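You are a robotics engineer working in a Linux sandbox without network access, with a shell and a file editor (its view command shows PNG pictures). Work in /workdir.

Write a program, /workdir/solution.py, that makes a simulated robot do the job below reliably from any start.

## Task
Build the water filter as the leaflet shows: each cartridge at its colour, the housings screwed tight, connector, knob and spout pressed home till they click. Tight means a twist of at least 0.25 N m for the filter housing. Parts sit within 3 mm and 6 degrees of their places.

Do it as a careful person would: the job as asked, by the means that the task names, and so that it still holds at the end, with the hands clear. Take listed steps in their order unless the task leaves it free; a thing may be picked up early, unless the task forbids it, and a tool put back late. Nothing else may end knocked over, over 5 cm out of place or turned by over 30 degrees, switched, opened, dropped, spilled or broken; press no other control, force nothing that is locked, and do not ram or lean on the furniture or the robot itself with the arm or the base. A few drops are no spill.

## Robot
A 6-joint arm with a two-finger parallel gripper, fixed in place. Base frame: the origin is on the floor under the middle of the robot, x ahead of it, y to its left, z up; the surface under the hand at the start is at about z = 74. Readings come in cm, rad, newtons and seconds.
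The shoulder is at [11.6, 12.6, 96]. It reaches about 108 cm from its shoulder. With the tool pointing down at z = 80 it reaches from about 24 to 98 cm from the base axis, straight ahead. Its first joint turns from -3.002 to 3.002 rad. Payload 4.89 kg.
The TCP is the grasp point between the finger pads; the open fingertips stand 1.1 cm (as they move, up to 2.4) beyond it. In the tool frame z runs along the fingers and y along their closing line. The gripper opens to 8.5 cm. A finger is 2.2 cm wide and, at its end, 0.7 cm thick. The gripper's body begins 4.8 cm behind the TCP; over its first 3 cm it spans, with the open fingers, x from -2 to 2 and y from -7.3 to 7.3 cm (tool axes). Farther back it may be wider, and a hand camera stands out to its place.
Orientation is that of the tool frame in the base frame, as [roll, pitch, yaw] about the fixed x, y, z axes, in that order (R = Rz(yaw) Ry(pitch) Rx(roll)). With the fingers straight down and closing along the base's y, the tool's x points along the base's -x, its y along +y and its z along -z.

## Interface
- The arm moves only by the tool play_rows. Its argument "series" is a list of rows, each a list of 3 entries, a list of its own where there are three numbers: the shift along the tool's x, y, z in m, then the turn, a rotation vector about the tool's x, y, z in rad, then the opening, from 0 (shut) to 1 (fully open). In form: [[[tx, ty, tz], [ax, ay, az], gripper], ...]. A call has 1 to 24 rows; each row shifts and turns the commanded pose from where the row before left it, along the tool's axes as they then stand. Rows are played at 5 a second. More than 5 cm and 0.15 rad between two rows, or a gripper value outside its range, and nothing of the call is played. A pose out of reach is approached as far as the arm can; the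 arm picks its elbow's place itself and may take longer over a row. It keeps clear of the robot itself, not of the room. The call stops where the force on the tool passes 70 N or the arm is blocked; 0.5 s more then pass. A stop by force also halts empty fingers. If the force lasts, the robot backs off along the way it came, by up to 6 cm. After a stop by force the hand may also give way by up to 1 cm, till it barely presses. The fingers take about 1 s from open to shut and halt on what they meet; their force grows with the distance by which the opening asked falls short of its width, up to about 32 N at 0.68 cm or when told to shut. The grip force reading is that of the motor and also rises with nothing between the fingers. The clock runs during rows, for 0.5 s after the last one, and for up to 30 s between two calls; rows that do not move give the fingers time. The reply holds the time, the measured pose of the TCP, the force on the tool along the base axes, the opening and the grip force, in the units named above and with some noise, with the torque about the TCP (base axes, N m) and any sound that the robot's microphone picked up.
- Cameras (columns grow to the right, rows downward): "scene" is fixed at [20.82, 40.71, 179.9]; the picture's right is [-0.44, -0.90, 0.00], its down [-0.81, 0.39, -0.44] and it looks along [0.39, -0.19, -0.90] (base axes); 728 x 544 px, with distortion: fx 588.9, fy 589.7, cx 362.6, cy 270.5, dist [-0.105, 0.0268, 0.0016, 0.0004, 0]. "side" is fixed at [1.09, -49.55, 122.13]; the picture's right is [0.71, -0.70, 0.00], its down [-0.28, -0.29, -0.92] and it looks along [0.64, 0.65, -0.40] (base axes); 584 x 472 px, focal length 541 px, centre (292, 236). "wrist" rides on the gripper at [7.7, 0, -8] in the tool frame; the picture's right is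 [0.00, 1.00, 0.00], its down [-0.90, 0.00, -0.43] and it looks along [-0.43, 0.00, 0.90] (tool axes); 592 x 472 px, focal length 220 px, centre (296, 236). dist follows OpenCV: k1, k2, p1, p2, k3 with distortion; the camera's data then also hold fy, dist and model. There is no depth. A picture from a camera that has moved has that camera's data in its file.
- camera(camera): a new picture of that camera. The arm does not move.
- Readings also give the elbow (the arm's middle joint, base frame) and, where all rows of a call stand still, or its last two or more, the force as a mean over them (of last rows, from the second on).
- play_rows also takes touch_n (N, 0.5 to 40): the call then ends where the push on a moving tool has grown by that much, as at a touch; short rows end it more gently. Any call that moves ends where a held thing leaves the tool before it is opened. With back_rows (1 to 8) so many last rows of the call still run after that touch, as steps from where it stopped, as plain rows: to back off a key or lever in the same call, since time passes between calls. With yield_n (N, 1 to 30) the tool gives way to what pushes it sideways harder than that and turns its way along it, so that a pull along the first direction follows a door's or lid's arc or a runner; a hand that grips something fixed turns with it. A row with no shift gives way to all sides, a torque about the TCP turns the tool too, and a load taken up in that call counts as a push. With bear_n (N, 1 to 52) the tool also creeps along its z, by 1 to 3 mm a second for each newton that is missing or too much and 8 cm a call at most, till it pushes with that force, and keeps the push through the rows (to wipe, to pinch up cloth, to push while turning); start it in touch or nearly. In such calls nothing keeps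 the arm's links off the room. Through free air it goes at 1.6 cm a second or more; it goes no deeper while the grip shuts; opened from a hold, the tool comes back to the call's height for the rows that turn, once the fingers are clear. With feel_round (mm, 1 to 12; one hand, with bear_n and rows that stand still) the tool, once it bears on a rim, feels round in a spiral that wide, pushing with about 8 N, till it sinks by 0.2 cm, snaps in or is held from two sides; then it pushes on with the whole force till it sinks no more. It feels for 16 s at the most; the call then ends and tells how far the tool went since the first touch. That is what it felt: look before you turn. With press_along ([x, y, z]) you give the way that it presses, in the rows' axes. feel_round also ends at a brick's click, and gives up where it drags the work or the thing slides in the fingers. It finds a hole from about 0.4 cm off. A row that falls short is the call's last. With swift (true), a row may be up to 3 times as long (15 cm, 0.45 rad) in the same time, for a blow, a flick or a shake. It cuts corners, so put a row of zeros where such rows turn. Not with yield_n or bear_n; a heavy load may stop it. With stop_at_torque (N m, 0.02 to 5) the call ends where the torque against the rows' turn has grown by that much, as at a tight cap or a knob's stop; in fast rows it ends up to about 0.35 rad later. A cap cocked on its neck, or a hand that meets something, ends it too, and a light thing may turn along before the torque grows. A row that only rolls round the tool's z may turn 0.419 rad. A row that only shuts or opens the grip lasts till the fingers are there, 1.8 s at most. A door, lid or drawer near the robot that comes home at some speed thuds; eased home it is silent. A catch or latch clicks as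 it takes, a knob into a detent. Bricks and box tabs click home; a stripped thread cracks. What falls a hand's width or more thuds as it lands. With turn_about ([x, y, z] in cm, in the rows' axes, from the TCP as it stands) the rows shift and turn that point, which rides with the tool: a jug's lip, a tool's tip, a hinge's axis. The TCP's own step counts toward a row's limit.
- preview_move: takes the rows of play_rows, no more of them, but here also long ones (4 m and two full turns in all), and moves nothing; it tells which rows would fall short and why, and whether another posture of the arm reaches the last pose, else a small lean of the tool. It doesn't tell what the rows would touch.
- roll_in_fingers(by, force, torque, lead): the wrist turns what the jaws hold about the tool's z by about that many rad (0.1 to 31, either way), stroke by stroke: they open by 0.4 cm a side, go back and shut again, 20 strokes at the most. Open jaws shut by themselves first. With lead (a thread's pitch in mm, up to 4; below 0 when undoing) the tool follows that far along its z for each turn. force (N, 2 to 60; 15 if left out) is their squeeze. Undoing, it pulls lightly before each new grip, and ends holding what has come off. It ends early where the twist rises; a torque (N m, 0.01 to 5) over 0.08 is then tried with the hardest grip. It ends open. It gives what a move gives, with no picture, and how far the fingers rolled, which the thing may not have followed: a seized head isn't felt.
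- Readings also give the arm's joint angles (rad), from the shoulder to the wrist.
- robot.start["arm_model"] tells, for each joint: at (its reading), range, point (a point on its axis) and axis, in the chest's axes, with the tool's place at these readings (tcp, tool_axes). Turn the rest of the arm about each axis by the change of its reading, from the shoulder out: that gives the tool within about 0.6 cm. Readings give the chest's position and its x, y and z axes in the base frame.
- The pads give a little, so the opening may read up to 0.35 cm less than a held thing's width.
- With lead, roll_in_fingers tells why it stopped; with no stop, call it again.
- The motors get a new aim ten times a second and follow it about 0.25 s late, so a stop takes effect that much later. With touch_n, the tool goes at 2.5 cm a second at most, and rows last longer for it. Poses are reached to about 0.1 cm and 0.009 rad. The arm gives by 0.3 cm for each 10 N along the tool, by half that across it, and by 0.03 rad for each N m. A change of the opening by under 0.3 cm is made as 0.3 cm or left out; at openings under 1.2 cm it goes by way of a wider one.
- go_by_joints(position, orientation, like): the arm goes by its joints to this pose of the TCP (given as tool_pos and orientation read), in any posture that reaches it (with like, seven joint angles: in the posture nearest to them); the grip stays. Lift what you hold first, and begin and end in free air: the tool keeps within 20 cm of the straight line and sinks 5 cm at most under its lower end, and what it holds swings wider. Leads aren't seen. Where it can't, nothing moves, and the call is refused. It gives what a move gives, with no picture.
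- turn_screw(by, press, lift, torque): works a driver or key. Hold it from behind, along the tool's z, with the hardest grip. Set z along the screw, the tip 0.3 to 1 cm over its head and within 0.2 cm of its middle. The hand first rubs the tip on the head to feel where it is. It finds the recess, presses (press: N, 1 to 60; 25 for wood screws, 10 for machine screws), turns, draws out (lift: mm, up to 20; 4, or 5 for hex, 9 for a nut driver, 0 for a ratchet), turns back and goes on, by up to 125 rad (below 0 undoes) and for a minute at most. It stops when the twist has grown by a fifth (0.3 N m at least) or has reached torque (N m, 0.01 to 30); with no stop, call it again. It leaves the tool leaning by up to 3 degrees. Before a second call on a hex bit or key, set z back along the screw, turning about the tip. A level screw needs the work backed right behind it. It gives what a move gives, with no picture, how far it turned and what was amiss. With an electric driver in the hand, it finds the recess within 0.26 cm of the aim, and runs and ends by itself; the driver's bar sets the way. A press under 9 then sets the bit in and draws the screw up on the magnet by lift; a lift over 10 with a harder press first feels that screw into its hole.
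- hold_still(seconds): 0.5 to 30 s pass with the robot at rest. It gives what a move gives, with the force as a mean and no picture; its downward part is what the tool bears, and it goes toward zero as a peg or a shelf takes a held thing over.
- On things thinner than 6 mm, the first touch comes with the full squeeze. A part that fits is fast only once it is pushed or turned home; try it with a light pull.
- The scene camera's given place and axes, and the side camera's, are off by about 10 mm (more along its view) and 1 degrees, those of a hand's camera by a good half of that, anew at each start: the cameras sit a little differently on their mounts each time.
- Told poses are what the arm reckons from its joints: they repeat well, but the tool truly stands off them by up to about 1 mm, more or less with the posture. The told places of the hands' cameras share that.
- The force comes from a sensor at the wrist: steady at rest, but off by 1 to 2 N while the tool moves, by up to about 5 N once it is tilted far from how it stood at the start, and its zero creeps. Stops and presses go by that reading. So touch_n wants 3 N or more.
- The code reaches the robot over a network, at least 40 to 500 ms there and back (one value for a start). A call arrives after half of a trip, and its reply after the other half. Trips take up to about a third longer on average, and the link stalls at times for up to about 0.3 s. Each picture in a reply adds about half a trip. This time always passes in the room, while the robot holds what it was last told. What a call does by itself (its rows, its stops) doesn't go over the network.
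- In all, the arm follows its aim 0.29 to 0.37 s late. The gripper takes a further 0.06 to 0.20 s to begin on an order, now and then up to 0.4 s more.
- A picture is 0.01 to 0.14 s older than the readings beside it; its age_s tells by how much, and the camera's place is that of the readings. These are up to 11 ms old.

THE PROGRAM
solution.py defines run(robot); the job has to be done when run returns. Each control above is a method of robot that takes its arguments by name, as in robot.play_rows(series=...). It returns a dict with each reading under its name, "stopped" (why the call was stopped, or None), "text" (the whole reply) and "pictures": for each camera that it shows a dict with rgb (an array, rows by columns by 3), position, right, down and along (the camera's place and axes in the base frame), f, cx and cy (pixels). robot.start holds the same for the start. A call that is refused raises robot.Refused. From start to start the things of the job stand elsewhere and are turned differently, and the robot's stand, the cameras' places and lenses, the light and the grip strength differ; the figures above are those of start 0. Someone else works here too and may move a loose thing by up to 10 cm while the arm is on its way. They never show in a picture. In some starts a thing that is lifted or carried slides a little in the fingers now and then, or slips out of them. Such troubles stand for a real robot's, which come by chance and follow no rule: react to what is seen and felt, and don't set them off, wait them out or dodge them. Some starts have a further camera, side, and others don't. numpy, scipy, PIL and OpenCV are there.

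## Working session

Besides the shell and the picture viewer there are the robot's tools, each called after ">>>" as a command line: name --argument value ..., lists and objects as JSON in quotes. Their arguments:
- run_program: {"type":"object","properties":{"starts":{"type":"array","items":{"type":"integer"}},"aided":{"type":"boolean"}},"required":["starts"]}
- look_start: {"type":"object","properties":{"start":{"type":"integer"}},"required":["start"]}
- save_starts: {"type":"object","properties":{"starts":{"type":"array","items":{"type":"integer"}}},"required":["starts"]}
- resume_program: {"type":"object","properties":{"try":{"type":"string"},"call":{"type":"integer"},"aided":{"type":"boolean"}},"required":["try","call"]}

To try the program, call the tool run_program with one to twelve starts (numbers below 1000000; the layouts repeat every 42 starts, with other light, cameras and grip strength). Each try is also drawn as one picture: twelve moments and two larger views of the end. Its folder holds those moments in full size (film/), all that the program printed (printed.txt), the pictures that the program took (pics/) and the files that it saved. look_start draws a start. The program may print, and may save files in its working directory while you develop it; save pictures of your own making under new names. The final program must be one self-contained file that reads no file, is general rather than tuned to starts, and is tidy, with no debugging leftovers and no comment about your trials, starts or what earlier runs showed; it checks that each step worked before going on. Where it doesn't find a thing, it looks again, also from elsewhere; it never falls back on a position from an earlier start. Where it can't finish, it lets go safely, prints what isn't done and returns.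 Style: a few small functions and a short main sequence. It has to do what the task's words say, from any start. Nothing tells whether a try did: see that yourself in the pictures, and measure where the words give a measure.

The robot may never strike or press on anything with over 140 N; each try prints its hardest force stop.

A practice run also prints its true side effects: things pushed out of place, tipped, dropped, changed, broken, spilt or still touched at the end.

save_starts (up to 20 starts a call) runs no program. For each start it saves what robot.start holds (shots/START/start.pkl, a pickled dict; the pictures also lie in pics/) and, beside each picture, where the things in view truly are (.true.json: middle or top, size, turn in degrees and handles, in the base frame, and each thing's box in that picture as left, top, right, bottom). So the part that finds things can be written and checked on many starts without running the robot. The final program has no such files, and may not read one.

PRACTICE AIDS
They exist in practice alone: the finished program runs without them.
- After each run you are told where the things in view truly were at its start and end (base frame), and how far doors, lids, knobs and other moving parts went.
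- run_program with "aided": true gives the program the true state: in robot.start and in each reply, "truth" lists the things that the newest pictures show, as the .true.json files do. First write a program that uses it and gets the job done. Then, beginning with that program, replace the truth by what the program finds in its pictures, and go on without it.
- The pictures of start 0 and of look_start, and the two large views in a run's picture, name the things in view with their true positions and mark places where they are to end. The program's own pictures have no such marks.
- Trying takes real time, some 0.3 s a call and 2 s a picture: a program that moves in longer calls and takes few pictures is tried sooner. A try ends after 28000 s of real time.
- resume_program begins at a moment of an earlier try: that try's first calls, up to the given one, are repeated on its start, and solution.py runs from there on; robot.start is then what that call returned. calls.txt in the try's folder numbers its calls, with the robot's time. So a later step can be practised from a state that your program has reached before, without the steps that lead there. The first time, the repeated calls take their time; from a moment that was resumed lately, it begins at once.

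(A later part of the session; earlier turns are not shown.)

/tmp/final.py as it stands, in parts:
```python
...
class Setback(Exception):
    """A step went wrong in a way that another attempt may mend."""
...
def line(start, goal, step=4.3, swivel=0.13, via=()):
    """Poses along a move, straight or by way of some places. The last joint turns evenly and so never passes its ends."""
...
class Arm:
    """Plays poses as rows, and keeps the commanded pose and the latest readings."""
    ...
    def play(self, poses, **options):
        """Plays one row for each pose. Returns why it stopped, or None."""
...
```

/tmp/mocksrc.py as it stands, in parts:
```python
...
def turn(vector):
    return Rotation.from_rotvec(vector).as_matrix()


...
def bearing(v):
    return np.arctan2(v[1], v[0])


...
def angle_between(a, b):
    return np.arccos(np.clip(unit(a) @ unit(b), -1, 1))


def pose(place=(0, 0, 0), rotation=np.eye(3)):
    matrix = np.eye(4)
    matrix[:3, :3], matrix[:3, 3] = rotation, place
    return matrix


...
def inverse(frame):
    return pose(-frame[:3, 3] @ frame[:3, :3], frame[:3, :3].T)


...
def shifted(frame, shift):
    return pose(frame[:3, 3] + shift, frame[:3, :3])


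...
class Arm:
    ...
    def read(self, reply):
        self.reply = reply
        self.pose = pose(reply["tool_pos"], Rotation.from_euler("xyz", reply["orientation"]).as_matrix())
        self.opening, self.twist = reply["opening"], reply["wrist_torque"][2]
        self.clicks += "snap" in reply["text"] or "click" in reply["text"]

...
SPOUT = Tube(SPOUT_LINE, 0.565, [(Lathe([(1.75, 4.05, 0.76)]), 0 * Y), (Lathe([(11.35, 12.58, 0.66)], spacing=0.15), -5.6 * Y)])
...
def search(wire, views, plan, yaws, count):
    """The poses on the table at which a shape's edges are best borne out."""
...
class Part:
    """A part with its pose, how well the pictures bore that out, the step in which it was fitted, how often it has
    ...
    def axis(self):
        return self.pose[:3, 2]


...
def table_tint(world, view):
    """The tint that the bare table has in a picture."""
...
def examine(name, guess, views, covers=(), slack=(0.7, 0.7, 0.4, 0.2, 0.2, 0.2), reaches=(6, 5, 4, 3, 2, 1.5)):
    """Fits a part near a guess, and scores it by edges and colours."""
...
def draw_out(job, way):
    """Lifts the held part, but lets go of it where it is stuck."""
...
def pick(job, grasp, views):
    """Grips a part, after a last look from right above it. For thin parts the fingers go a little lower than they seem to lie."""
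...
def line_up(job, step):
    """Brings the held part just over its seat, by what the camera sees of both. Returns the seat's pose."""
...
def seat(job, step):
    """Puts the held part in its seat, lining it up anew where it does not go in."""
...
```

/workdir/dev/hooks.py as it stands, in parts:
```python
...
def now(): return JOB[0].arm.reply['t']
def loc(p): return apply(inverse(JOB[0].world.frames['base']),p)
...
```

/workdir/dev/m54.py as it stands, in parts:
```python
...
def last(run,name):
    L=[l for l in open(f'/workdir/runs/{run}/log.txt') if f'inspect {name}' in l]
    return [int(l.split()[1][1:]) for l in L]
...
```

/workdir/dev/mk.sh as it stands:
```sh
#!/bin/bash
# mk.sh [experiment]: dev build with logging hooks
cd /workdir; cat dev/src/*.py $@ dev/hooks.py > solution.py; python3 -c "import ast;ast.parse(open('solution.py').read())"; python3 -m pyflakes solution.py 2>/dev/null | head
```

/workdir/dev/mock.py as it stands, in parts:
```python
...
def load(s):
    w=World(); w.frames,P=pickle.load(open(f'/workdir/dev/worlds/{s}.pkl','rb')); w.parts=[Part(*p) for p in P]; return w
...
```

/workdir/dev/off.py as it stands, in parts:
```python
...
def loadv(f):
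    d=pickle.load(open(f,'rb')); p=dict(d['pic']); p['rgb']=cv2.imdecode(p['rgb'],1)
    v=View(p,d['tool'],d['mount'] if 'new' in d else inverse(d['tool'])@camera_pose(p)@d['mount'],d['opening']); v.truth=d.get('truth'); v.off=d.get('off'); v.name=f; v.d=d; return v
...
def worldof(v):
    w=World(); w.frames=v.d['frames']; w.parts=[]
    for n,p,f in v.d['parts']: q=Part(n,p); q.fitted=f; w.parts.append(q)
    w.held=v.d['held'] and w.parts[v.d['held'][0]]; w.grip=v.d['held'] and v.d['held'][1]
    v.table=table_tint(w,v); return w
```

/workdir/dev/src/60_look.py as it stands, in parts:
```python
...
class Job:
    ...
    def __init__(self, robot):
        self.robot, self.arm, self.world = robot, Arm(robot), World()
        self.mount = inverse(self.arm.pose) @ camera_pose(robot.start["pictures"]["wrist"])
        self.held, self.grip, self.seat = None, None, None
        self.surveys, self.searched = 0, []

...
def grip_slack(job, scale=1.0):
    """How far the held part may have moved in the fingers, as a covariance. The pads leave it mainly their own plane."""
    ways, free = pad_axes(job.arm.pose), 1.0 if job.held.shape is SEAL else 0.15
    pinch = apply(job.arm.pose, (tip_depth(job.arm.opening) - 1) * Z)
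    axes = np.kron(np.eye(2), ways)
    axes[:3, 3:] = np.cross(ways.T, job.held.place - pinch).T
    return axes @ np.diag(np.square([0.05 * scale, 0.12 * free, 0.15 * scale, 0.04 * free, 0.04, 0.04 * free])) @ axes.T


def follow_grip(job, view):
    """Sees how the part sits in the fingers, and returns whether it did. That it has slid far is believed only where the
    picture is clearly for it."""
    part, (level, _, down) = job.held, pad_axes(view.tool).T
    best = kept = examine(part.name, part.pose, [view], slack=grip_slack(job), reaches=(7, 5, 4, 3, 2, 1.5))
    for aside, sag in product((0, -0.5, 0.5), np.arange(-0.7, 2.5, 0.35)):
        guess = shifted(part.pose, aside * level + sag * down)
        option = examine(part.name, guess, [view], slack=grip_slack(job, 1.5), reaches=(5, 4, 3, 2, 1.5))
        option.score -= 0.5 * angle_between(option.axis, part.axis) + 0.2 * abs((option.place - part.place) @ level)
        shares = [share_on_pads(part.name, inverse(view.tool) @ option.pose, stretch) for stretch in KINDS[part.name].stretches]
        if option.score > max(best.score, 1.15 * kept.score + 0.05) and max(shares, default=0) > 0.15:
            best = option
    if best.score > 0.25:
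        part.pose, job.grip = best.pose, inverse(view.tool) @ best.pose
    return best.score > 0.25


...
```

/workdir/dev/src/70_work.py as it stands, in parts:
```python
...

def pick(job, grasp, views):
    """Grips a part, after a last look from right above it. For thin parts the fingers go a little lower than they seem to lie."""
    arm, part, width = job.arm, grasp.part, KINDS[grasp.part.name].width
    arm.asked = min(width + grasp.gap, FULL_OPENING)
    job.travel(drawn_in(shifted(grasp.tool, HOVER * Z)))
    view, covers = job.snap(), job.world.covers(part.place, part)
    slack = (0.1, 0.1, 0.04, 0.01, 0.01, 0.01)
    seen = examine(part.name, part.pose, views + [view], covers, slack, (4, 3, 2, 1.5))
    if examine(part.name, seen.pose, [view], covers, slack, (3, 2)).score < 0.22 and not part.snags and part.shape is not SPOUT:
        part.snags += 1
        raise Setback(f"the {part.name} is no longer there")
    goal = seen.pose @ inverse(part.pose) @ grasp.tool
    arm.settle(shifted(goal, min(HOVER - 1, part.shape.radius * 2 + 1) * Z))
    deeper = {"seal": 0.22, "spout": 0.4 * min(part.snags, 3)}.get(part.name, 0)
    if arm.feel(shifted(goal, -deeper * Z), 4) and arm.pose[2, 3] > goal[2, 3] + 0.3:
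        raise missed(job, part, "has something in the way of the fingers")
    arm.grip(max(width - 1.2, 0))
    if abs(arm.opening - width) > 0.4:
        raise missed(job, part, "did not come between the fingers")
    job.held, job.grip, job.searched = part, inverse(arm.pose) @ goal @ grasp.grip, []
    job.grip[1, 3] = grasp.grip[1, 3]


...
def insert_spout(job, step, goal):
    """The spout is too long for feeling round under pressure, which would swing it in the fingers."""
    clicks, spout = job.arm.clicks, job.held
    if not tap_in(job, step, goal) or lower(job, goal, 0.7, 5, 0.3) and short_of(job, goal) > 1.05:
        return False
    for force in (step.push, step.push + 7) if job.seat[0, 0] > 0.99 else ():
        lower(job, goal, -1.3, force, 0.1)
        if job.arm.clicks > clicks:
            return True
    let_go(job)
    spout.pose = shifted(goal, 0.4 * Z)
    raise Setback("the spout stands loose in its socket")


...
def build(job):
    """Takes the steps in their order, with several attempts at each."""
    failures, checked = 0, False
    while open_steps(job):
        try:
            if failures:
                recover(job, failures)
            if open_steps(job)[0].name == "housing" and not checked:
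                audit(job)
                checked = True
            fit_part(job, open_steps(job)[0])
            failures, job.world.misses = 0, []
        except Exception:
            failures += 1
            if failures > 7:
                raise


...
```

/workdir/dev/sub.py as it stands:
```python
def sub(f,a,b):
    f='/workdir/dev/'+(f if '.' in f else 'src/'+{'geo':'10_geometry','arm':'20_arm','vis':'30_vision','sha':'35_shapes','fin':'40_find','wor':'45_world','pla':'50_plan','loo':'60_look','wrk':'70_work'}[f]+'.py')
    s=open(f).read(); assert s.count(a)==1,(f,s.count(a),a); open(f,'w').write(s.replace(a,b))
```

```bash
cd /workdir/dev && python3 - <<'E'
from sub import sub
sub('loo','''    """How far the held part may have moved in the fingers, as a covariance. The pads leave it mainly their own plane."""''',
'''    """How far the held part may have moved in the fingers, as a covariance. The pads leave it mainly their own plane, and
    the spout may be turned about its stem."""''')
sub('loo','''    return axes @ np.diag(np.square([0.05 * scale, 0.12 * free, 0.15 * scale, 0.04 * free, 0.04, 0.04 * free])) @ axes.T
''','''    spin = np.r_[0, 0, 0, job.held.axis] * (0.05 if job.held.shape is SPOUT else 0)
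    return axes @ np.diag(np.square([0.05 * scale, 0.12 * free, 0.15 * scale, 0.04 * free, 0.04, 0.04 * free])) @ axes.T + np.outer(spin, spin)
''')
E
cat > m90.py <<'E'
from off import *
import types
new_slack=grip_slack
exec(open('old/src_run022/60_look.py').read().split('def grip_slack')[1].split('def follow_grip')[0].join(['def old_slack','']))
def job_of(v,part,grip):
    j=types.SimpleNamespace(arm=types.SimpleNamespace(pose=v.tool,opening=v.opening),held=part,grip=grip); return j
rows=[]
fs=sorted(glob.glob('../runs/02[0-2]_start*/v*line_up.pkl')); seen=set()
for f in fs:
    d=pickle.load(open(f,'rb'))
    if not d['held'] or d['parts'][d['held'][0]][0]!='spout' or os.path.dirname(f) in seen: continue
    seen.add(os.path.dirname(f))
    v=loadv(f); w=worldof(v); v.table=table_tint(w,v); g=d['held'][1]
    T=[t for t in v.truth or [] if t['name']=='filter spout']
    y0=np.degrees(bearing((v.tool@g)[:3,0])); out=[]
    for sl,e in ((old_slack,0),(new_slack,0),(new_slack,4),(new_slack,-4),(new_slack,8),(new_slack,-8)):
        grip_slack=sl; g2=g@pose(rotation=turn(np.radians(e)*Z)); p=Part('spout',v.tool@g2); j=job_of(v,p,g2); follow_grip(j,v)
        out.append((np.degrees(bearing(p.pose[:3,0]))-y0,p.place-(v.tool@g)[:3,3]))
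    print(f[8:21],'true %5.1f'%((T[0]['yaw']-y0+90)%180-90) if T else 'true     ',' '.join('%5.1f'%o[0] for o in out),'foot',(out[1][1]-out[0][1]).round(2),np.abs(np.array([o[1]-out[1][1] for o in out[2:]])).max().round(2),flush=True)
E
timeout 550 python3 m90.py
```

```text
020_start80/v true   0.8   1.0   1.0   2.5  -0.7   4.3 -12.2 foot [0. 0. 0.] 0.19
020_start81/v true   0.6   0.0   0.0   3.1  -2.7   7.5  -7.2 foot [0. 0. 0.] 0.18
020_start82/v true   6.4   0.9   0.9   2.1  -3.5   5.7  -4.5 foot [0. 0. 0.] 0.21
020_start86/v true  -2.8  -2.7  -2.7  -2.4  -3.3   7.4  -4.5 foot [0. 0. 0.] 0.23
020_start87/v true   0.4   0.7   0.7   1.1  -1.9   1.5 -10.6 foot [0. 0. 0.] 0.07
020_start88/v true   0.6   2.1   2.1   2.6   1.2   3.2  -9.2 foot [0. 0. 0.] 0.17
020_start89/v true   0.4   0.2   0.2   0.8  -0.2   3.3 -10.7 foot [0. 0. 0.] 0.15
020_start92/v true  -1.5  -1.4  -1.4   0.6  -2.3   4.7  -4.3 foot [0. 0. 0.] 0.09
021_start100/ true   0.7   2.2   2.2   3.0   0.7   3.7 -12.1 foot [0. 0. 0.] 0.02
021_start101/ true  12.6  -2.6  -2.6   2.5  -5.4   6.2  -9.6 foot [0. 0. 0.] 0.18
021_start102/ true   0.3   0.0   0.0   3.5  -3.0   8.1  -8.0 foot [0. 0. 0.] 0.22
021_start103/ true  -0.4  -0.6  -0.6   1.9  -2.1   9.0  -7.5 foot [0. 0. 0.] 0.11
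021_start104/ true   0.7   1.4   1.4   2.2  -5.0   7.9  -9.0 foot [0. 0. 0.] 0.18
021_start93/v true   1.2   1.2   1.2   1.7   0.6   2.1 -11.1 foot [0. 0. 0.] 0.08
021_start95/v true   0.5   0.2   0.2   2.7  -0.5   7.7  -8.7 foot [0. 0. 0.] 0.09
021_start96/v true   0.4  -1.0  -1.0   0.0  -1.8   7.9  -9.6 foot [0. 0. 0.] 0.07
021_start97/v true   0.8   0.5   0.5   2.5  -2.5   7.9 -10.1 foot [0. 0. 0.] 0.08
021_start98/v true  -0.8  -0.2  -0.2   2.6  -0.6   9.6  -1.6 foot [0. 0. 0.] 0.05
021_start99/v true  -1.0  -1.3  -1.3   3.8  -1.8   8.1  -2.2 foot [0. 0. 0.] 0.24
022_start200/ true       -0.4  -0.4   4.6  -3.1   8.5  -9.2 foot [0. 0. 0.] 0.36
022_start201/ true        1.0   1.0   3.9  -4.2   6.3  -8.2 foot [0. 0. 0.] 0.08
022_start202/ true       -0.3  -0.3   3.0  -2.1   7.4  -8.3 foot [0. 0. 0.] 0.3
022_start203/ true        0.9   0.9   4.4  -4.5   8.0  -8.4 foot [0. 0. 0.] 1.4
022_start204/ true       -0.4  -0.4   4.0  -2.5   8.0  -8.0 foot [0. 0. 0.] 0.4
022_start205/ true        0.8   0.8   3.8  -5.2   7.9  -8.3 foot [0. 0. 0.] 0.21
022_start206/ true       -0.6  -0.6   0.8  -3.3   8.1  -8.3 foot [0. 0. 0.] 0.1
022_start207/ true       -0.4  -0.4   4.4  -3.0   8.7  -8.6 foot [0. 0. 0.] 0.21
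022_start208/ true        0.2   0.2   3.7  -1.8   7.3  -7.9 foot [0. 0. 0.] 0.13
022_start209/ true       -0.8  -0.8   4.4  -2.0   7.5  -6.9 foot [0. 0. 0.] 0.26
022_start210/ true        0.5   0.5   2.8  -3.5   8.1  -7.9 foot [0. 0. 0.] 0.08
022_start211/ true        0.2   0.2   4.0  -2.9   8.0  -8.0 foot [0. 0. 0.] 0.4
```

```bash
cd /workdir/dev && cp old/src_run022/60_look.py src/60_look.py && cat > m91.py <<'E'
from off import *
import types
def job_of(v,part,grip):
    return types.SimpleNamespace(arm=types.SimpleNamespace(pose=v.tool,opening=v.opening),held=part,grip=grip)
fs=sorted(glob.glob('../runs/02[0-2]_start*/v*line_up.pkl')+glob.glob('../runs/01[89]_start*/v*line_up.pkl')); last={}
for f in fs:
    d=pickle.load(open(f,'rb'))
    if d['held'] and d['parts'][d['held'][0]][0]=='spout': last.setdefault(os.path.dirname(f),[]).append(f)
pickle.dump(last,open('spoutviews.pkl','wb'))
ang=np.arange(-14,14.1,2)
for k,L in last.items():
  for f in L[::2]:
    v=loadv(f); d=v.d; w=worldof(v); v.table=table_tint(w,v); g=d['held'][1]
    T=[t for t in v.truth or [] if t['name']=='filter spout']
    if not T: continue
    y0=np.degrees(bearing((v.tool@g)[:3,0])); sc=[]
    for e in ang:
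        g2=g@pose(rotation=turn(np.radians(e)*Z)); p=Part('spout',v.tool@g2)
        sc.append(examine('spout',p.pose,[v],slack=grip_slack(job_of(v,p,g2)),reaches=(7,5,4,3,2,1.5)).score)
    print(f[8:25],'%5.1f'%((T[0]['yaw']-y0+90)%180-90),'best %3d'%ang[np.argmax(sc)],' '.join('%2d'%(100*s) for s in sc),flush=True)
E
timeout 550 python3 m91.py
```

```text
018_start17/v147_   0.2 best   0 25 28 30 27 26 30 40 49 36 27 27 27 26 22 24
018_start19/v126_   0.6 best   0 24 24 25 31 22 33 39 53 34 22 26 26 25 26 27
018_start20/v143_   0.3 best   0 21 29 28 24 27 31 28 56 37 25 22 29 23 31 24
018_start22/v135_   0.2 best   0 38 36 32 34 35 35 49 64 39 37 30 28 33 35 36
018_start24/v128_  -1.1 best  -2 36 32 35 32 32 42 62 56 32 26 33 35 33 37 35
018_start25/v130_   0.4 best   0 45 35 37 31 26 37 49 70 55 45 41 38 33 42 39
018_start54/v121_  -0.9 best   0 40 38 41 36 40 48 48 65 38 51 39 37 34 33 34
018_start70/v135_  -0.4 best   0 23 29 24 23 26 27 46 62 45 36 24 26 27 33 20
019_start57/v411_   0.8 best   0 53 53 53 52 61 62 63 70 63 66 64 57 65 61 62
019_start65/v305_   0.4 best   2 54 53 52 55 60 65 61 64 75 65 65 55 65 55 54
019_start65/v310_   2.2 best   2 36 33 30 27 32 25 22 24 42 30 28 33 31 30 33
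019_start65/v312_   1.7 best   2 33 37 31 28 34 35 31 50 50 27 30 27 28 26 36
019_start65/v317_  -0.7 best  -2 26 30 33 34 32 40 49 44 42 25 29 31 33 30 27
019_start74/v268_  -5.8 best  -8 26 31 27 37 36 31 32 28 33 30 25 27 27 34 30
019_start74/v297_ -10.9 best -14 60 50 46 43 42 42 40 41 46 38 34 33 33 31 32
019_start75/v415_   3.8 best   2 52 54 58 55 54 58 62 66 78 75 76 64 60 66 68
019_start76/v317_  -2.2 best   2 39 35 37 38 39 42 43 42 44 34 34 31 35 35 35
020_start80/v307_   0.8 best   2 55 62 56 61 64 61 64 69 71 66 62 58 58 55 51
020_start81/v267_   0.6 best   2 41 35 33 30 35 38 49 60 61 39 40 38 37 38 41
020_start82/v281_   6.4 best   0 43 42 41 31 36 41 38 44 43 42 43 41 37 35 33
020_start86/v304_  -2.8 best  -4 50 53 54 54 62 62 58 54 48 48 48 48 44 46 41
020_start86/v309_   0.1 best   0 34 32 28 27 24 33 47 60 39 29 32 30 27 28 27
020_start87/v304_   0.4 best   0 35 36 36 35 42 44 45 57 54 40 38 35 33 34 34
020_start88/v275_   0.6 best   2 43 43 41 41 41 46 49 63 65 63 49 49 48 45 44
020_start88/v286_   5.1 best   2 56 53 47 51 52 55 58 70 76 56 53 50 50 55 47
020_start88/v288_   5.3 best   2 48 46 45 45 49 50 56 66 68 50 56 50 48 52 47
020_start89/v341_   0.4 best   0 37 40 38 37 42 41 45 53 52 49 48 42 42 39 40
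020_start92/v242_  -1.5 best -12 61 66 59 59 60 60 63 65 63 56 55 50 51 52 48
020_start92/v247_   2.2 best   2 25 21 29 21 25 19 27 30 58 54 26 30 23 23 30
021_start100/v121   0.7 best   2 43 42 43 49 49 48 52 55 60 58 47 48 42 44 44
021_start101/v182  12.6 best  12 28 29 30 30 30 28 29 27 29 30 32 35 49 68 66
021_start101/v187   0.5 best   0 22 26 24 19 23 24 22 62 48 20 29 23 24 27 26
021_start102/v093   0.3 best   0 27 30 31 33 28 35 47 62 49 33 31 28 30 30 29
021_start103/v091  -0.4 best   0 27 24 21 28 30 36 47 65 40 25 26 20 27 28 28
021_start104/v112   0.7 best -10 59 60 61 46 49 47 48 49 55 54 43 40 45 44 47
021_start93/v111_   1.2 best   2 48 53 49 50 54 57 67 66 73 63 54 49 51 50 49
021_start95/v110_   0.5 best -12 55 60 54 51 51 54 50 54 57 57 53 49 48 49 50
021_start96/v093_   0.4 best -12 62 67 61 62 65 64 64 62 59 58 57 56 55 52 54
021_start97/v089_   0.8 best -12 53 54 50 50 52 48 47 52 47 45 47 47 42 44 42
021_start98/v096_  -0.8 best   0 55 57 54 56 59 60 64 66 64 54 56 54 57 54 54
021_start99/v113_  -1.0 best   0 42 39 42 43 42 49 58 58 44 47 37 44 36 43 35
021_start99/v115_  -1.3 best   0 43 45 44 44 43 45 55 56 47 50 40 41 44 49 37
021_start99/v117_  -1.7 best   0 41 44 42 41 43 44 51 53 41 46 43 43 49 51 45
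021_start99/v119_  -3.1 best  -4 46 45 45 44 48 55 55 53 44 45 35 44 45 49 44
021_start99/v121_  -2.9 best  -2 43 46 43 44 48 48 58 56 45 47 46 46 50 50 42
021_start99/v123_  -3.9 best  -4 43 46 42 42 49 63 55 43 50 46 40 45 43 45 40
021_start99/v135_  -4.0 best  -4 41 41 41 44 51 54 52 53 49 40 47 41 39 32 35
```

```bash
cd /workdir/dev && python3 - <<'E'
from sub import sub
sub('loo','''    """Sees how the part sits in the fingers, and returns whether it did. That it has slid far is believed only where the
    picture is clearly for it."""''','''    """Sees how the part sits in the fingers, and returns whether it did. That it has slid far, or that the spout has
    turned about its stem, is believed only where the picture is clearly for it."""''')
sub('loo','''    for aside, sag in product((0, -0.5, 0.5), np.arange(-0.7, 2.5, 0.35)):
        guess = shifted(part.pose, aside * level + sag * down)
        option = examine(part.name, guess, [view], slack=grip_slack(job, 1.5), reaches=(5, 4, 3, 2, 1.5))
        option.score -= 0.5 * angle_between(option.axis, part.axis) + 0.2 * abs((option.place - part.place) @ level)
''','''    slid = [shifted(part.pose, aside * level + sag * down) for aside, sag in product((0, -0.5, 0.5), np.arange(-0.7, 2.5, 0.35))]
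    spun = [part.pose @ pose(rotation=turn(spin * Z)) for spin in np.arange(-0.24, 0.25, 0.02) if part.shape is SPOUT]
    for guess in slid + spun:
        option = examine(part.name, guess, [view], slack=grip_slack(job, 1.5), reaches=(5, 4, 3, 2, 1.5))
        option.score -= 0.5 * angle_between(option.axis, part.axis) + 0.2 * abs((option.place - part.place) @ level)
        option.score -= 0.3 * angle_between(guess[:3, 0], part.pose[:3, 0])
''')
E
cat > m92.py <<'E'
from off import *
import types,json,time
def job_of(v,part,grip):
    return types.SimpleNamespace(arm=types.SimpleNamespace(pose=v.tool,opening=v.opening),held=part,grip=grip)
def trial(v,g,es):
    y0=np.degrees(bearing((v.tool@g)[:3,0])); out=[]
    for e in es:
        g2=g@pose(rotation=turn(np.radians(e)*Z)); p=Part('spout',v.tool@g2); follow_grip(job_of(v,p,g2),v)
        out.append('%5.1f (%.2f)'%((np.degrees(bearing(p.pose[:3,0]))-y0+180)%360-180,np.linalg.norm((p.place-(v.tool@g)[:3,3])[:2])))
    return ' '.join(out)
last=pickle.load(open('spoutviews.pkl','rb'))
for k,L in list(last.items())[int(sys.argv[1])::2]:
  for f in L[:4:2]:
    v=loadv(f); d=v.d; w=worldof(v); v.table=table_tint(w,v); g=d['held'][1]
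    T=[t for t in v.truth or [] if t['name']=='filter spout']; y0=np.degrees(bearing((v.tool@g)[:3,0]))
    print(f[8:25],'%5.1f'%((T[0]['yaw']-y0+90)%180-90) if T else '     ','|',trial(v,g,(0,4.5,-7)),flush=True)
E
(timeout 550 python3 m92.py 0 > o0.txt & timeout 550 python3 m92.py 1 > o1.txt; wait); sort o0.txt o1.txt
```

```text
018_start17/v147_   0.2 |  -0.0 (0.26)  -0.1 (0.15)  -0.1 (0.23)
018_start19/v126_   0.6 |  -0.2 (0.18)  -0.2 (0.17)  -0.3 (0.17)
018_start20/v143_   0.3 |  -0.0 (0.26)  -0.0 (0.02)  -0.1 (0.02)
018_start22/v135_   0.2 |  -0.2 (0.18)  -0.2 (0.03)  -0.2 (0.03)
018_start24/v128_  -1.1 |  -0.7 (0.14)  -1.1 (0.10)  -1.1 (0.10)
018_start25/v130_   0.4 |  -0.2 (0.08)  -0.2 (0.06)  -0.2 (0.06)
018_start54/v121_  -0.9 |  -0.2 (0.03)  -0.2 (0.03)  -0.7 (0.03)
018_start70/v135_  -0.4 |  -0.1 (0.13)  -0.1 (0.05)  -0.1 (0.04)
019_start57/v411_   0.8 |  -0.0 (0.15)   4.5 (0.09)  -7.0 (0.07)
019_start65/v305_   0.4 |   0.1 (0.03)   1.2 (0.02)   1.1 (0.02)
019_start65/v310_   2.2 |   2.0 (0.20)   2.0 (0.19)   2.0 (0.13)
019_start74/v268_  -5.8 |  -0.0 (0.12)   4.5 (0.13)  -7.0 (0.08)
019_start74/v297_ -10.9 | -13.8 (0.07)   4.5 (0.38) -13.9 (0.06)
019_start75/v415_   3.8 |  -0.0 (0.12)   4.5 (0.26)   2.1 (0.23)
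019_start76/v317_  -2.2 |   0.0 (0.14)   4.5 (0.10)  -6.9 (0.18)
020_start80/v307_   0.8 |   0.0 (0.52)   4.5 (0.66)  -7.0 (0.49)
020_start81/v267_   0.6 |  -0.0 (0.02)   0.4 (0.06)   0.4 (0.06)
020_start82/v281_   6.4 |   0.1 (0.37)   4.5 (0.21)  -7.0 (0.52)
020_start86/v304_  -2.8 |  -0.0 (0.36)   4.5 (0.53)  -7.0 (0.31)
020_start86/v309_   0.1 |  -0.1 (0.15)  -0.1 (0.16)  -0.2 (0.16)
020_start87/v304_   0.4 |   0.2 (0.19)   4.5 (0.06)   0.0 (0.20)
020_start88/v275_   0.6 |   0.1 (0.31)   4.4 (0.27)   2.2 (0.20)
020_start88/v286_   5.1 |   0.2 (0.47)   4.5 (0.08)  -7.0 (0.20)
020_start89/v341_   0.4 |   0.0 (0.23)   4.5 (0.25)  -7.0 (0.10)
020_start92/v242_  -1.5 |  -0.0 (0.08)   4.5 (0.09)  -7.0 (0.08)
020_start92/v247_   2.2 |   2.6 (0.03)   3.4 (0.04)   2.5 (0.05)
021_start100/v121   0.7 |  -0.0 (0.06)   4.4 (0.04)  -7.0 (0.11)
021_start101/v182  12.6 |  12.8 (0.46)  12.7 (0.46)  -7.1 (0.47)
021_start101/v187   0.5 |   0.4 (0.34)   0.8 (0.22)   0.3 (0.21)
021_start102/v093   0.3 |   0.0 (0.07)  -0.0 (0.07)  -0.0 (0.07)
021_start103/v091  -0.4 |  -0.3 (0.07)  -0.4 (0.07)  -0.4 (0.08)
021_start104/v112   0.7 |  -0.0 (0.16)   4.5 (0.09)  -7.0 (0.10)
021_start93/v111_   1.2 |  -0.0 (0.08)   4.3 (0.14)   1.0 (0.05)
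021_start95/v110_   0.5 |   0.1 (0.04)   4.5 (0.16)  -7.0 (0.05)
021_start96/v093_   0.4 |  -0.0 (0.16)   4.5 (0.16)  -7.0 (0.13)
021_start97/v089_   0.8 |   0.0 (0.03)   4.5 (0.04)  -7.0 (0.03)
021_start98/v096_  -0.8 |   0.0 (0.12)   4.5 (0.04)  -7.0 (0.13)
021_start99/v113_  -1.0 |  -0.0 (0.19)   4.4 (0.07)  -6.9 (0.06)
021_start99/v115_  -1.3 |  -0.0 (0.11)   4.5 (0.15)  -7.0 (0.30)
022_start200/v144       |  -0.2 (0.05)  -0.3 (0.02)  -0.3 (0.02)
022_start201/v122       |   0.6 (0.01)   0.6 (0.01)   0.6 (0.01)
022_start202/v157       |  -0.2 (0.16)  -0.2 (0.15)  -0.2 (0.15)
022_start203/v144       |   0.6 (0.20)   4.4 (0.05)  -7.0 (0.00)
022_start204/v168       |  -0.3 (0.31)  -0.3 (0.17)  -0.3 (0.16)
022_start205/v135       |   0.5 (0.03)   0.9 (0.03)   0.9 (0.03)
022_start206/v156       |  -0.2 (0.05)  -0.9 (0.07)  -0.4 (0.06)
022_start207/v157       |  -0.3 (0.14)   0.2 (0.16)  -6.3 (0.21)
022_start208/v126       |   0.1 (0.08)   0.0 (0.07)   0.0 (0.06)
022_start209/v131       |  -0.5 (0.04)  -0.5 (0.04)  -0.5 (0.04)
022_start210/v133       |   0.2 (0.01)   0.2 (0.04)   0.2 (0.04)
022_start211/v175       |   0.2 (0.05)   0.1 (0.05)   0.1 (0.06)
```

```bash
cd /workdir/dev && cat > m93.py <<'E'
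import pickle,glob,numpy as np,re
for d in sorted(glob.glob('../runs/019_start*')+glob.glob('../runs/02[01]_start*')):
    fs=sorted(glob.glob(d+'/v*.pkl'))
    log=open(d+'/log.txt').read()
    if 'DONE spout' not in log: continue
    t=float(re.search(r'([\d.]+) DONE spout',log)[1])
    for f in fs[::-1]:
        p=pickle.load(open(f,'rb'))
        if p['t']<=t+0.01: break
    T={q['name']:q for q in p['truth'] or []}
    g=re.findall(r'grasp .*slant (\S+) lean (\S+).*seats (\w+)',log[log.find('inspect spout'):log.find('DONE spout')])
    if 'filter spout' in T:
        b=np.degrees(np.arctan2(p['frames']['base'][1,0],p['frames']['base'][0,0]))
        print(d[8:],'%5.1f'%((T['filter spout']['yaw']-b+90)%180-90),T['filter spout']['centre'][2],[x[0][:-3] for x in g],'loose',log.count('stands loose'))
E
python3 m93.py; cd ..
```

```text
019_start57   0.8 84.8 ['-28', '90', '-42'] loose 0
019_start65   0.2 84.8 ['-28', '-50', '-50', '-35', '-35', '-28', '-28'] loose 2
019_start75   3.8 84.8 ['-28', '90', '90', '90', '90', '-42', '-35'] loose 0
019_start76  -2.4 84.8 ['-28', '-35', '-35', '-90', '-57'] loose 0
020_start81  -0.4 84.8 ['-28'] loose 0
020_start82   6.0 84.8 ['-28', '-50', '-35'] loose 0
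020_start86   0.3 84.8 ['-28', '90', '-50', '-57', '-90', '-57', '-28'] loose 1
020_start87   0.7 84.8 ['-28', '90', '-57'] loose 0
020_start92   1.3 84.8 ['-28', '-42', '-28'] loose 1
021_start100   0.6 84.8 ['-28', '-90', '-90', '-50', '-50'] loose 0
021_start101  -0.5 84.8 ['-28', '90', '-50', '57', '-28'] loose 1
021_start102   0.2 84.8 ['-28'] loose 0
021_start103   0.7 84.8 ['-28'] loose 0
021_start104   0.6 84.8 ['-28', '90', '-50'] loose 0
021_start93   1.0 84.8 ['-28', '57', '-90', '-57'] loose 0
021_start95   0.4 84.8 ['-28', '90', '-50'] loose 0
021_start96   0.2 84.8 ['-28', '90', '90', '-50'] loose 0
021_start97   0.7 84.8 ['-28', '90', '-50'] loose 0
021_start98  -0.9 84.8 ['-28', '90', '-50'] loose 0
021_start99  -4.1 84.8 ['-28', '90', '-50', '-57', '-57'] loose 0
```

```bash
cd /workdir/dev && python3 - <<'E'
from sub import sub
sub('wrk','''    pick(job, grasp, views)
    draw_out(job, 2.5 * (part.axis if part.shape is SPOUT and part.axis[2] > 0.95 else Z))
    job.seat = inverse(job.world.frames["base"]) @ grasp.goal
''','''    standing_spout = part.shape is SPOUT and part.axis[2] > 0.95
    pick(job, grasp, views)
    job.seat = inverse(job.world.frames["base"]) @ grasp.goal
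    job.facing_front = standing_spout and job.seat[0, 0] > 0.99
    draw_out(job, 2.5 * (part.axis if standing_spout else Z))
''')
sub('wrk','''    """The spout is too long for feeling round under pressure, which would swing it in the fingers."""''',
'''    """The spout is too long for feeling round under pressure, which would swing it in the fingers. It is pressed home
    only where it surely faces the front. Otherwise it is left standing, to be taken anew."""''')
sub('wrk','if job.seat[0, 0] > 0.99 else ():','if job.facing_front else ():')
sub('wrk','if failures > 7:','if failures > 9:')
sub('loo','self.held, self.grip, self.seat = None, None, None','self.held, self.grip, self.seat, self.facing_front = None, None, None, False')
E
cat x5.py
cd ..; ls runs/023_start220/film; python3 - <<'E'
import re
L=[l.split() for l in open('runs/023_start220/calls.txt') if l[0].isdigit()]
t=[float(l[1]) for l in L]
print([(L[i][0],t[i],round(t[i]-t[i-1])) for i in range(1,len(t)) if t[i]-t[i-1]>17])
E
```

```text
DICE=[None]; LEFT={}; NOW=[None]
RATE={'seal':1,'cartridge':.45,'cap':.5,'housing':.5,'knob':.8,'connector':.7,'collar':.7,'spout':1.6}
_move=Arm.move
def move(arm,*goals,**kw):
    job=JOB[0]
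    if job.held and TAG[0] in ('line_up','set_down') and len(goals)>2 and LEFT.get(NOW[0],0)>0 and DICE[0].random()<(.9 if TAG[0]=='line_up' else .4):
        poses=[arm.aim]
        for goal in goals:
            if not np.allclose(goal,poses[-1],atol=1e-3): poses+=line(poses[-1],goal)
        if len(poses)>4:
            LEFT[NOW[0]]-=1; k=DICE[0].integers(2,len(poses)-1)
            if job.held.name=='seal' and TAG[0]=='line_up' and DICE[0].random()<.9:
                poses=poses+[shifted(poses[-1],DICE[0].uniform(.7,2)*heading(DICE[0].uniform(0,6.28))-2*Z)]*5; k=len(poses)-3
            if arm.play(poses[1:k]): raise Setback('cut short before the test drop')
            w=arm.asked; arm.asked=min(arm.opening+2,8.5); arm.play(poses[k:k+3]); arm.asked=w
            log(now(),'TESTDROP',job.held.name,loc(poses[k][:3,3])); e=Setback('test drop'); e.told=1; raise e
    return _move(arm,*goals,**kw)
Arm.move=move
def build(job):
    STEPS[:]=[s for s in STEPS if s.name in('seal','collar','spout')]
    DICE[0]=np.random.default_rng(int(abs(job.mount[0,3])*1e6))
    for st in STEPS:
        r=RATE[st.name.split()[-1]]; LEFT[id(st)]=int(r)+(DICE[0].random()<r%1)
    failures,checked,real=0,False,0
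    while open_steps(job):
        try:
            if failures: recover(job,real+1)
            st=open_steps(job)[0]; NOW[0]=id(st)
            if st.name=='housing' and not checked: audit(job); checked=True
            fit_part(job,open_steps(job)[0])
            failures,real,job.world.misses=0,0,[]
        except Exception as e:
            failures+=1; real+=str(e)!='test drop'
            if real>3 or now()>1500:
                st=open_steps(job)[0]; log(now(),'GIVEUP',st.name); print('GIVEUP',st.name)
                STEPS[:]=[s for s in STEPS if s.home[0]!=st.home[0] or s is not st and st.name=='collar' or any(p.fitted is s for p in job.world.parts)]
                real=0
                if now()>1300: raise
00_0s.png
01_79s.png
02_117s.png
03_187s.png
04_261s.png
05_426s.png
06_588s.png
07_852s.png
08_997s.png
09_1233s.png
10_1444s.png
11_1719s.png
[('30', 78.7, 33), ('204', 425.8, 27), ('608', 1365.2, 17), ('631', 1415.4, 21), ('653', 1476.7, 19)]
```

View /workdir/runs/023_start220/film.png

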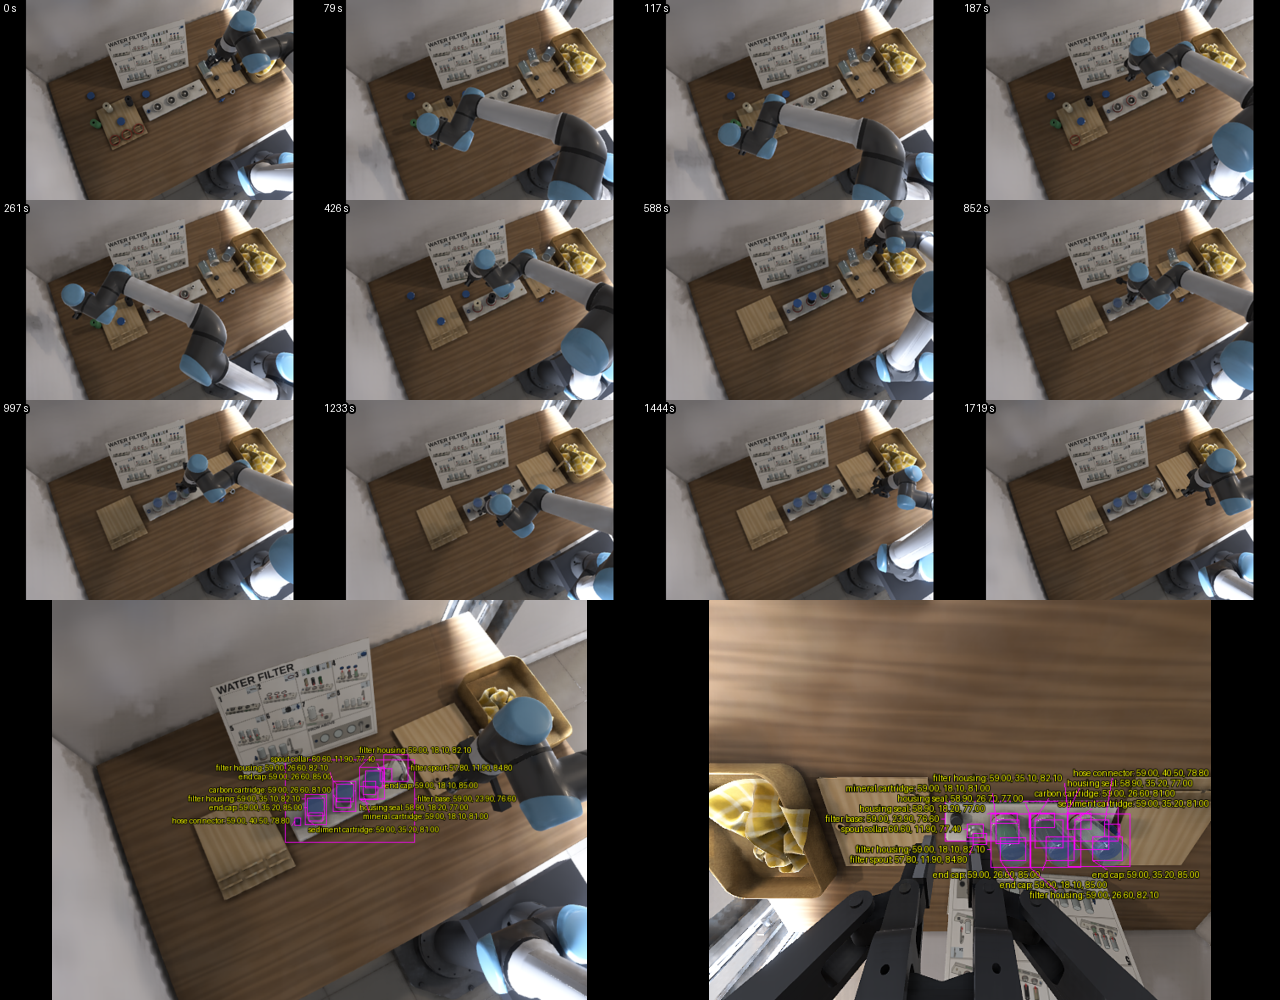

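```bash
cd /workdir && cat > dev/x6.py <<'E'

DICE=[None]; LEFT={}
_move=Arm.move
def move(arm,*goals,**kw):
    job=JOB[0]
    if job.held and DICE[0] is None:
        DICE[0]=np.random.default_rng(int(abs(job.mount[0,3])*1e6)); LEFT['spout']=1
    if job.held and TAG[0]=='line_up' and len(goals)>2 and LEFT.get(job.held.name,0)>0:
        poses=[arm.aim]
        for goal in goals:
            if not np.allclose(goal,poses[-1],atol=1e-3): poses+=line(poses[-1],goal)
        if len(poses)>4:
            LEFT[job.held.name]-=1; k=DICE[0].integers(2,len(poses)-1)
            if arm.play(poses[1:k]): raise Setback('cut short before the test drop')
            w=arm.asked; arm.asked=min(arm.opening+2,8.5); arm.play(poses[k:k+3]); arm.asked=w
            log(now(),'TESTDROP',job.held.name,loc(poses[k][:3,3])); e=Setback('test drop'); e.told=1; raise e
    return _move(arm,*goals,**kw)
Arm.move=move
E
cp solution.py dev/old/solution_run023.py; cat dev/src/*.py > /tmp/final.py; python3 dev/lint.py /tmp/final.py; cd dev; ONLY=spout timeout 300 python3 mock.py 1 2>&1 | tail -3; cd ..; dev/mk.sh dev/x6.py
```

```text
unused outline {'eye'}
unused globals {'radius', 'place', 'x', 'a', 'z', 'filling', 'hole', 'neck', 'y', 'run'}
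attrs never read set()
methods never used set()
The filter is built.
1 sim 38 calls 17 pics 6 cpu 3 spou:seat c3 b-28 l32
```

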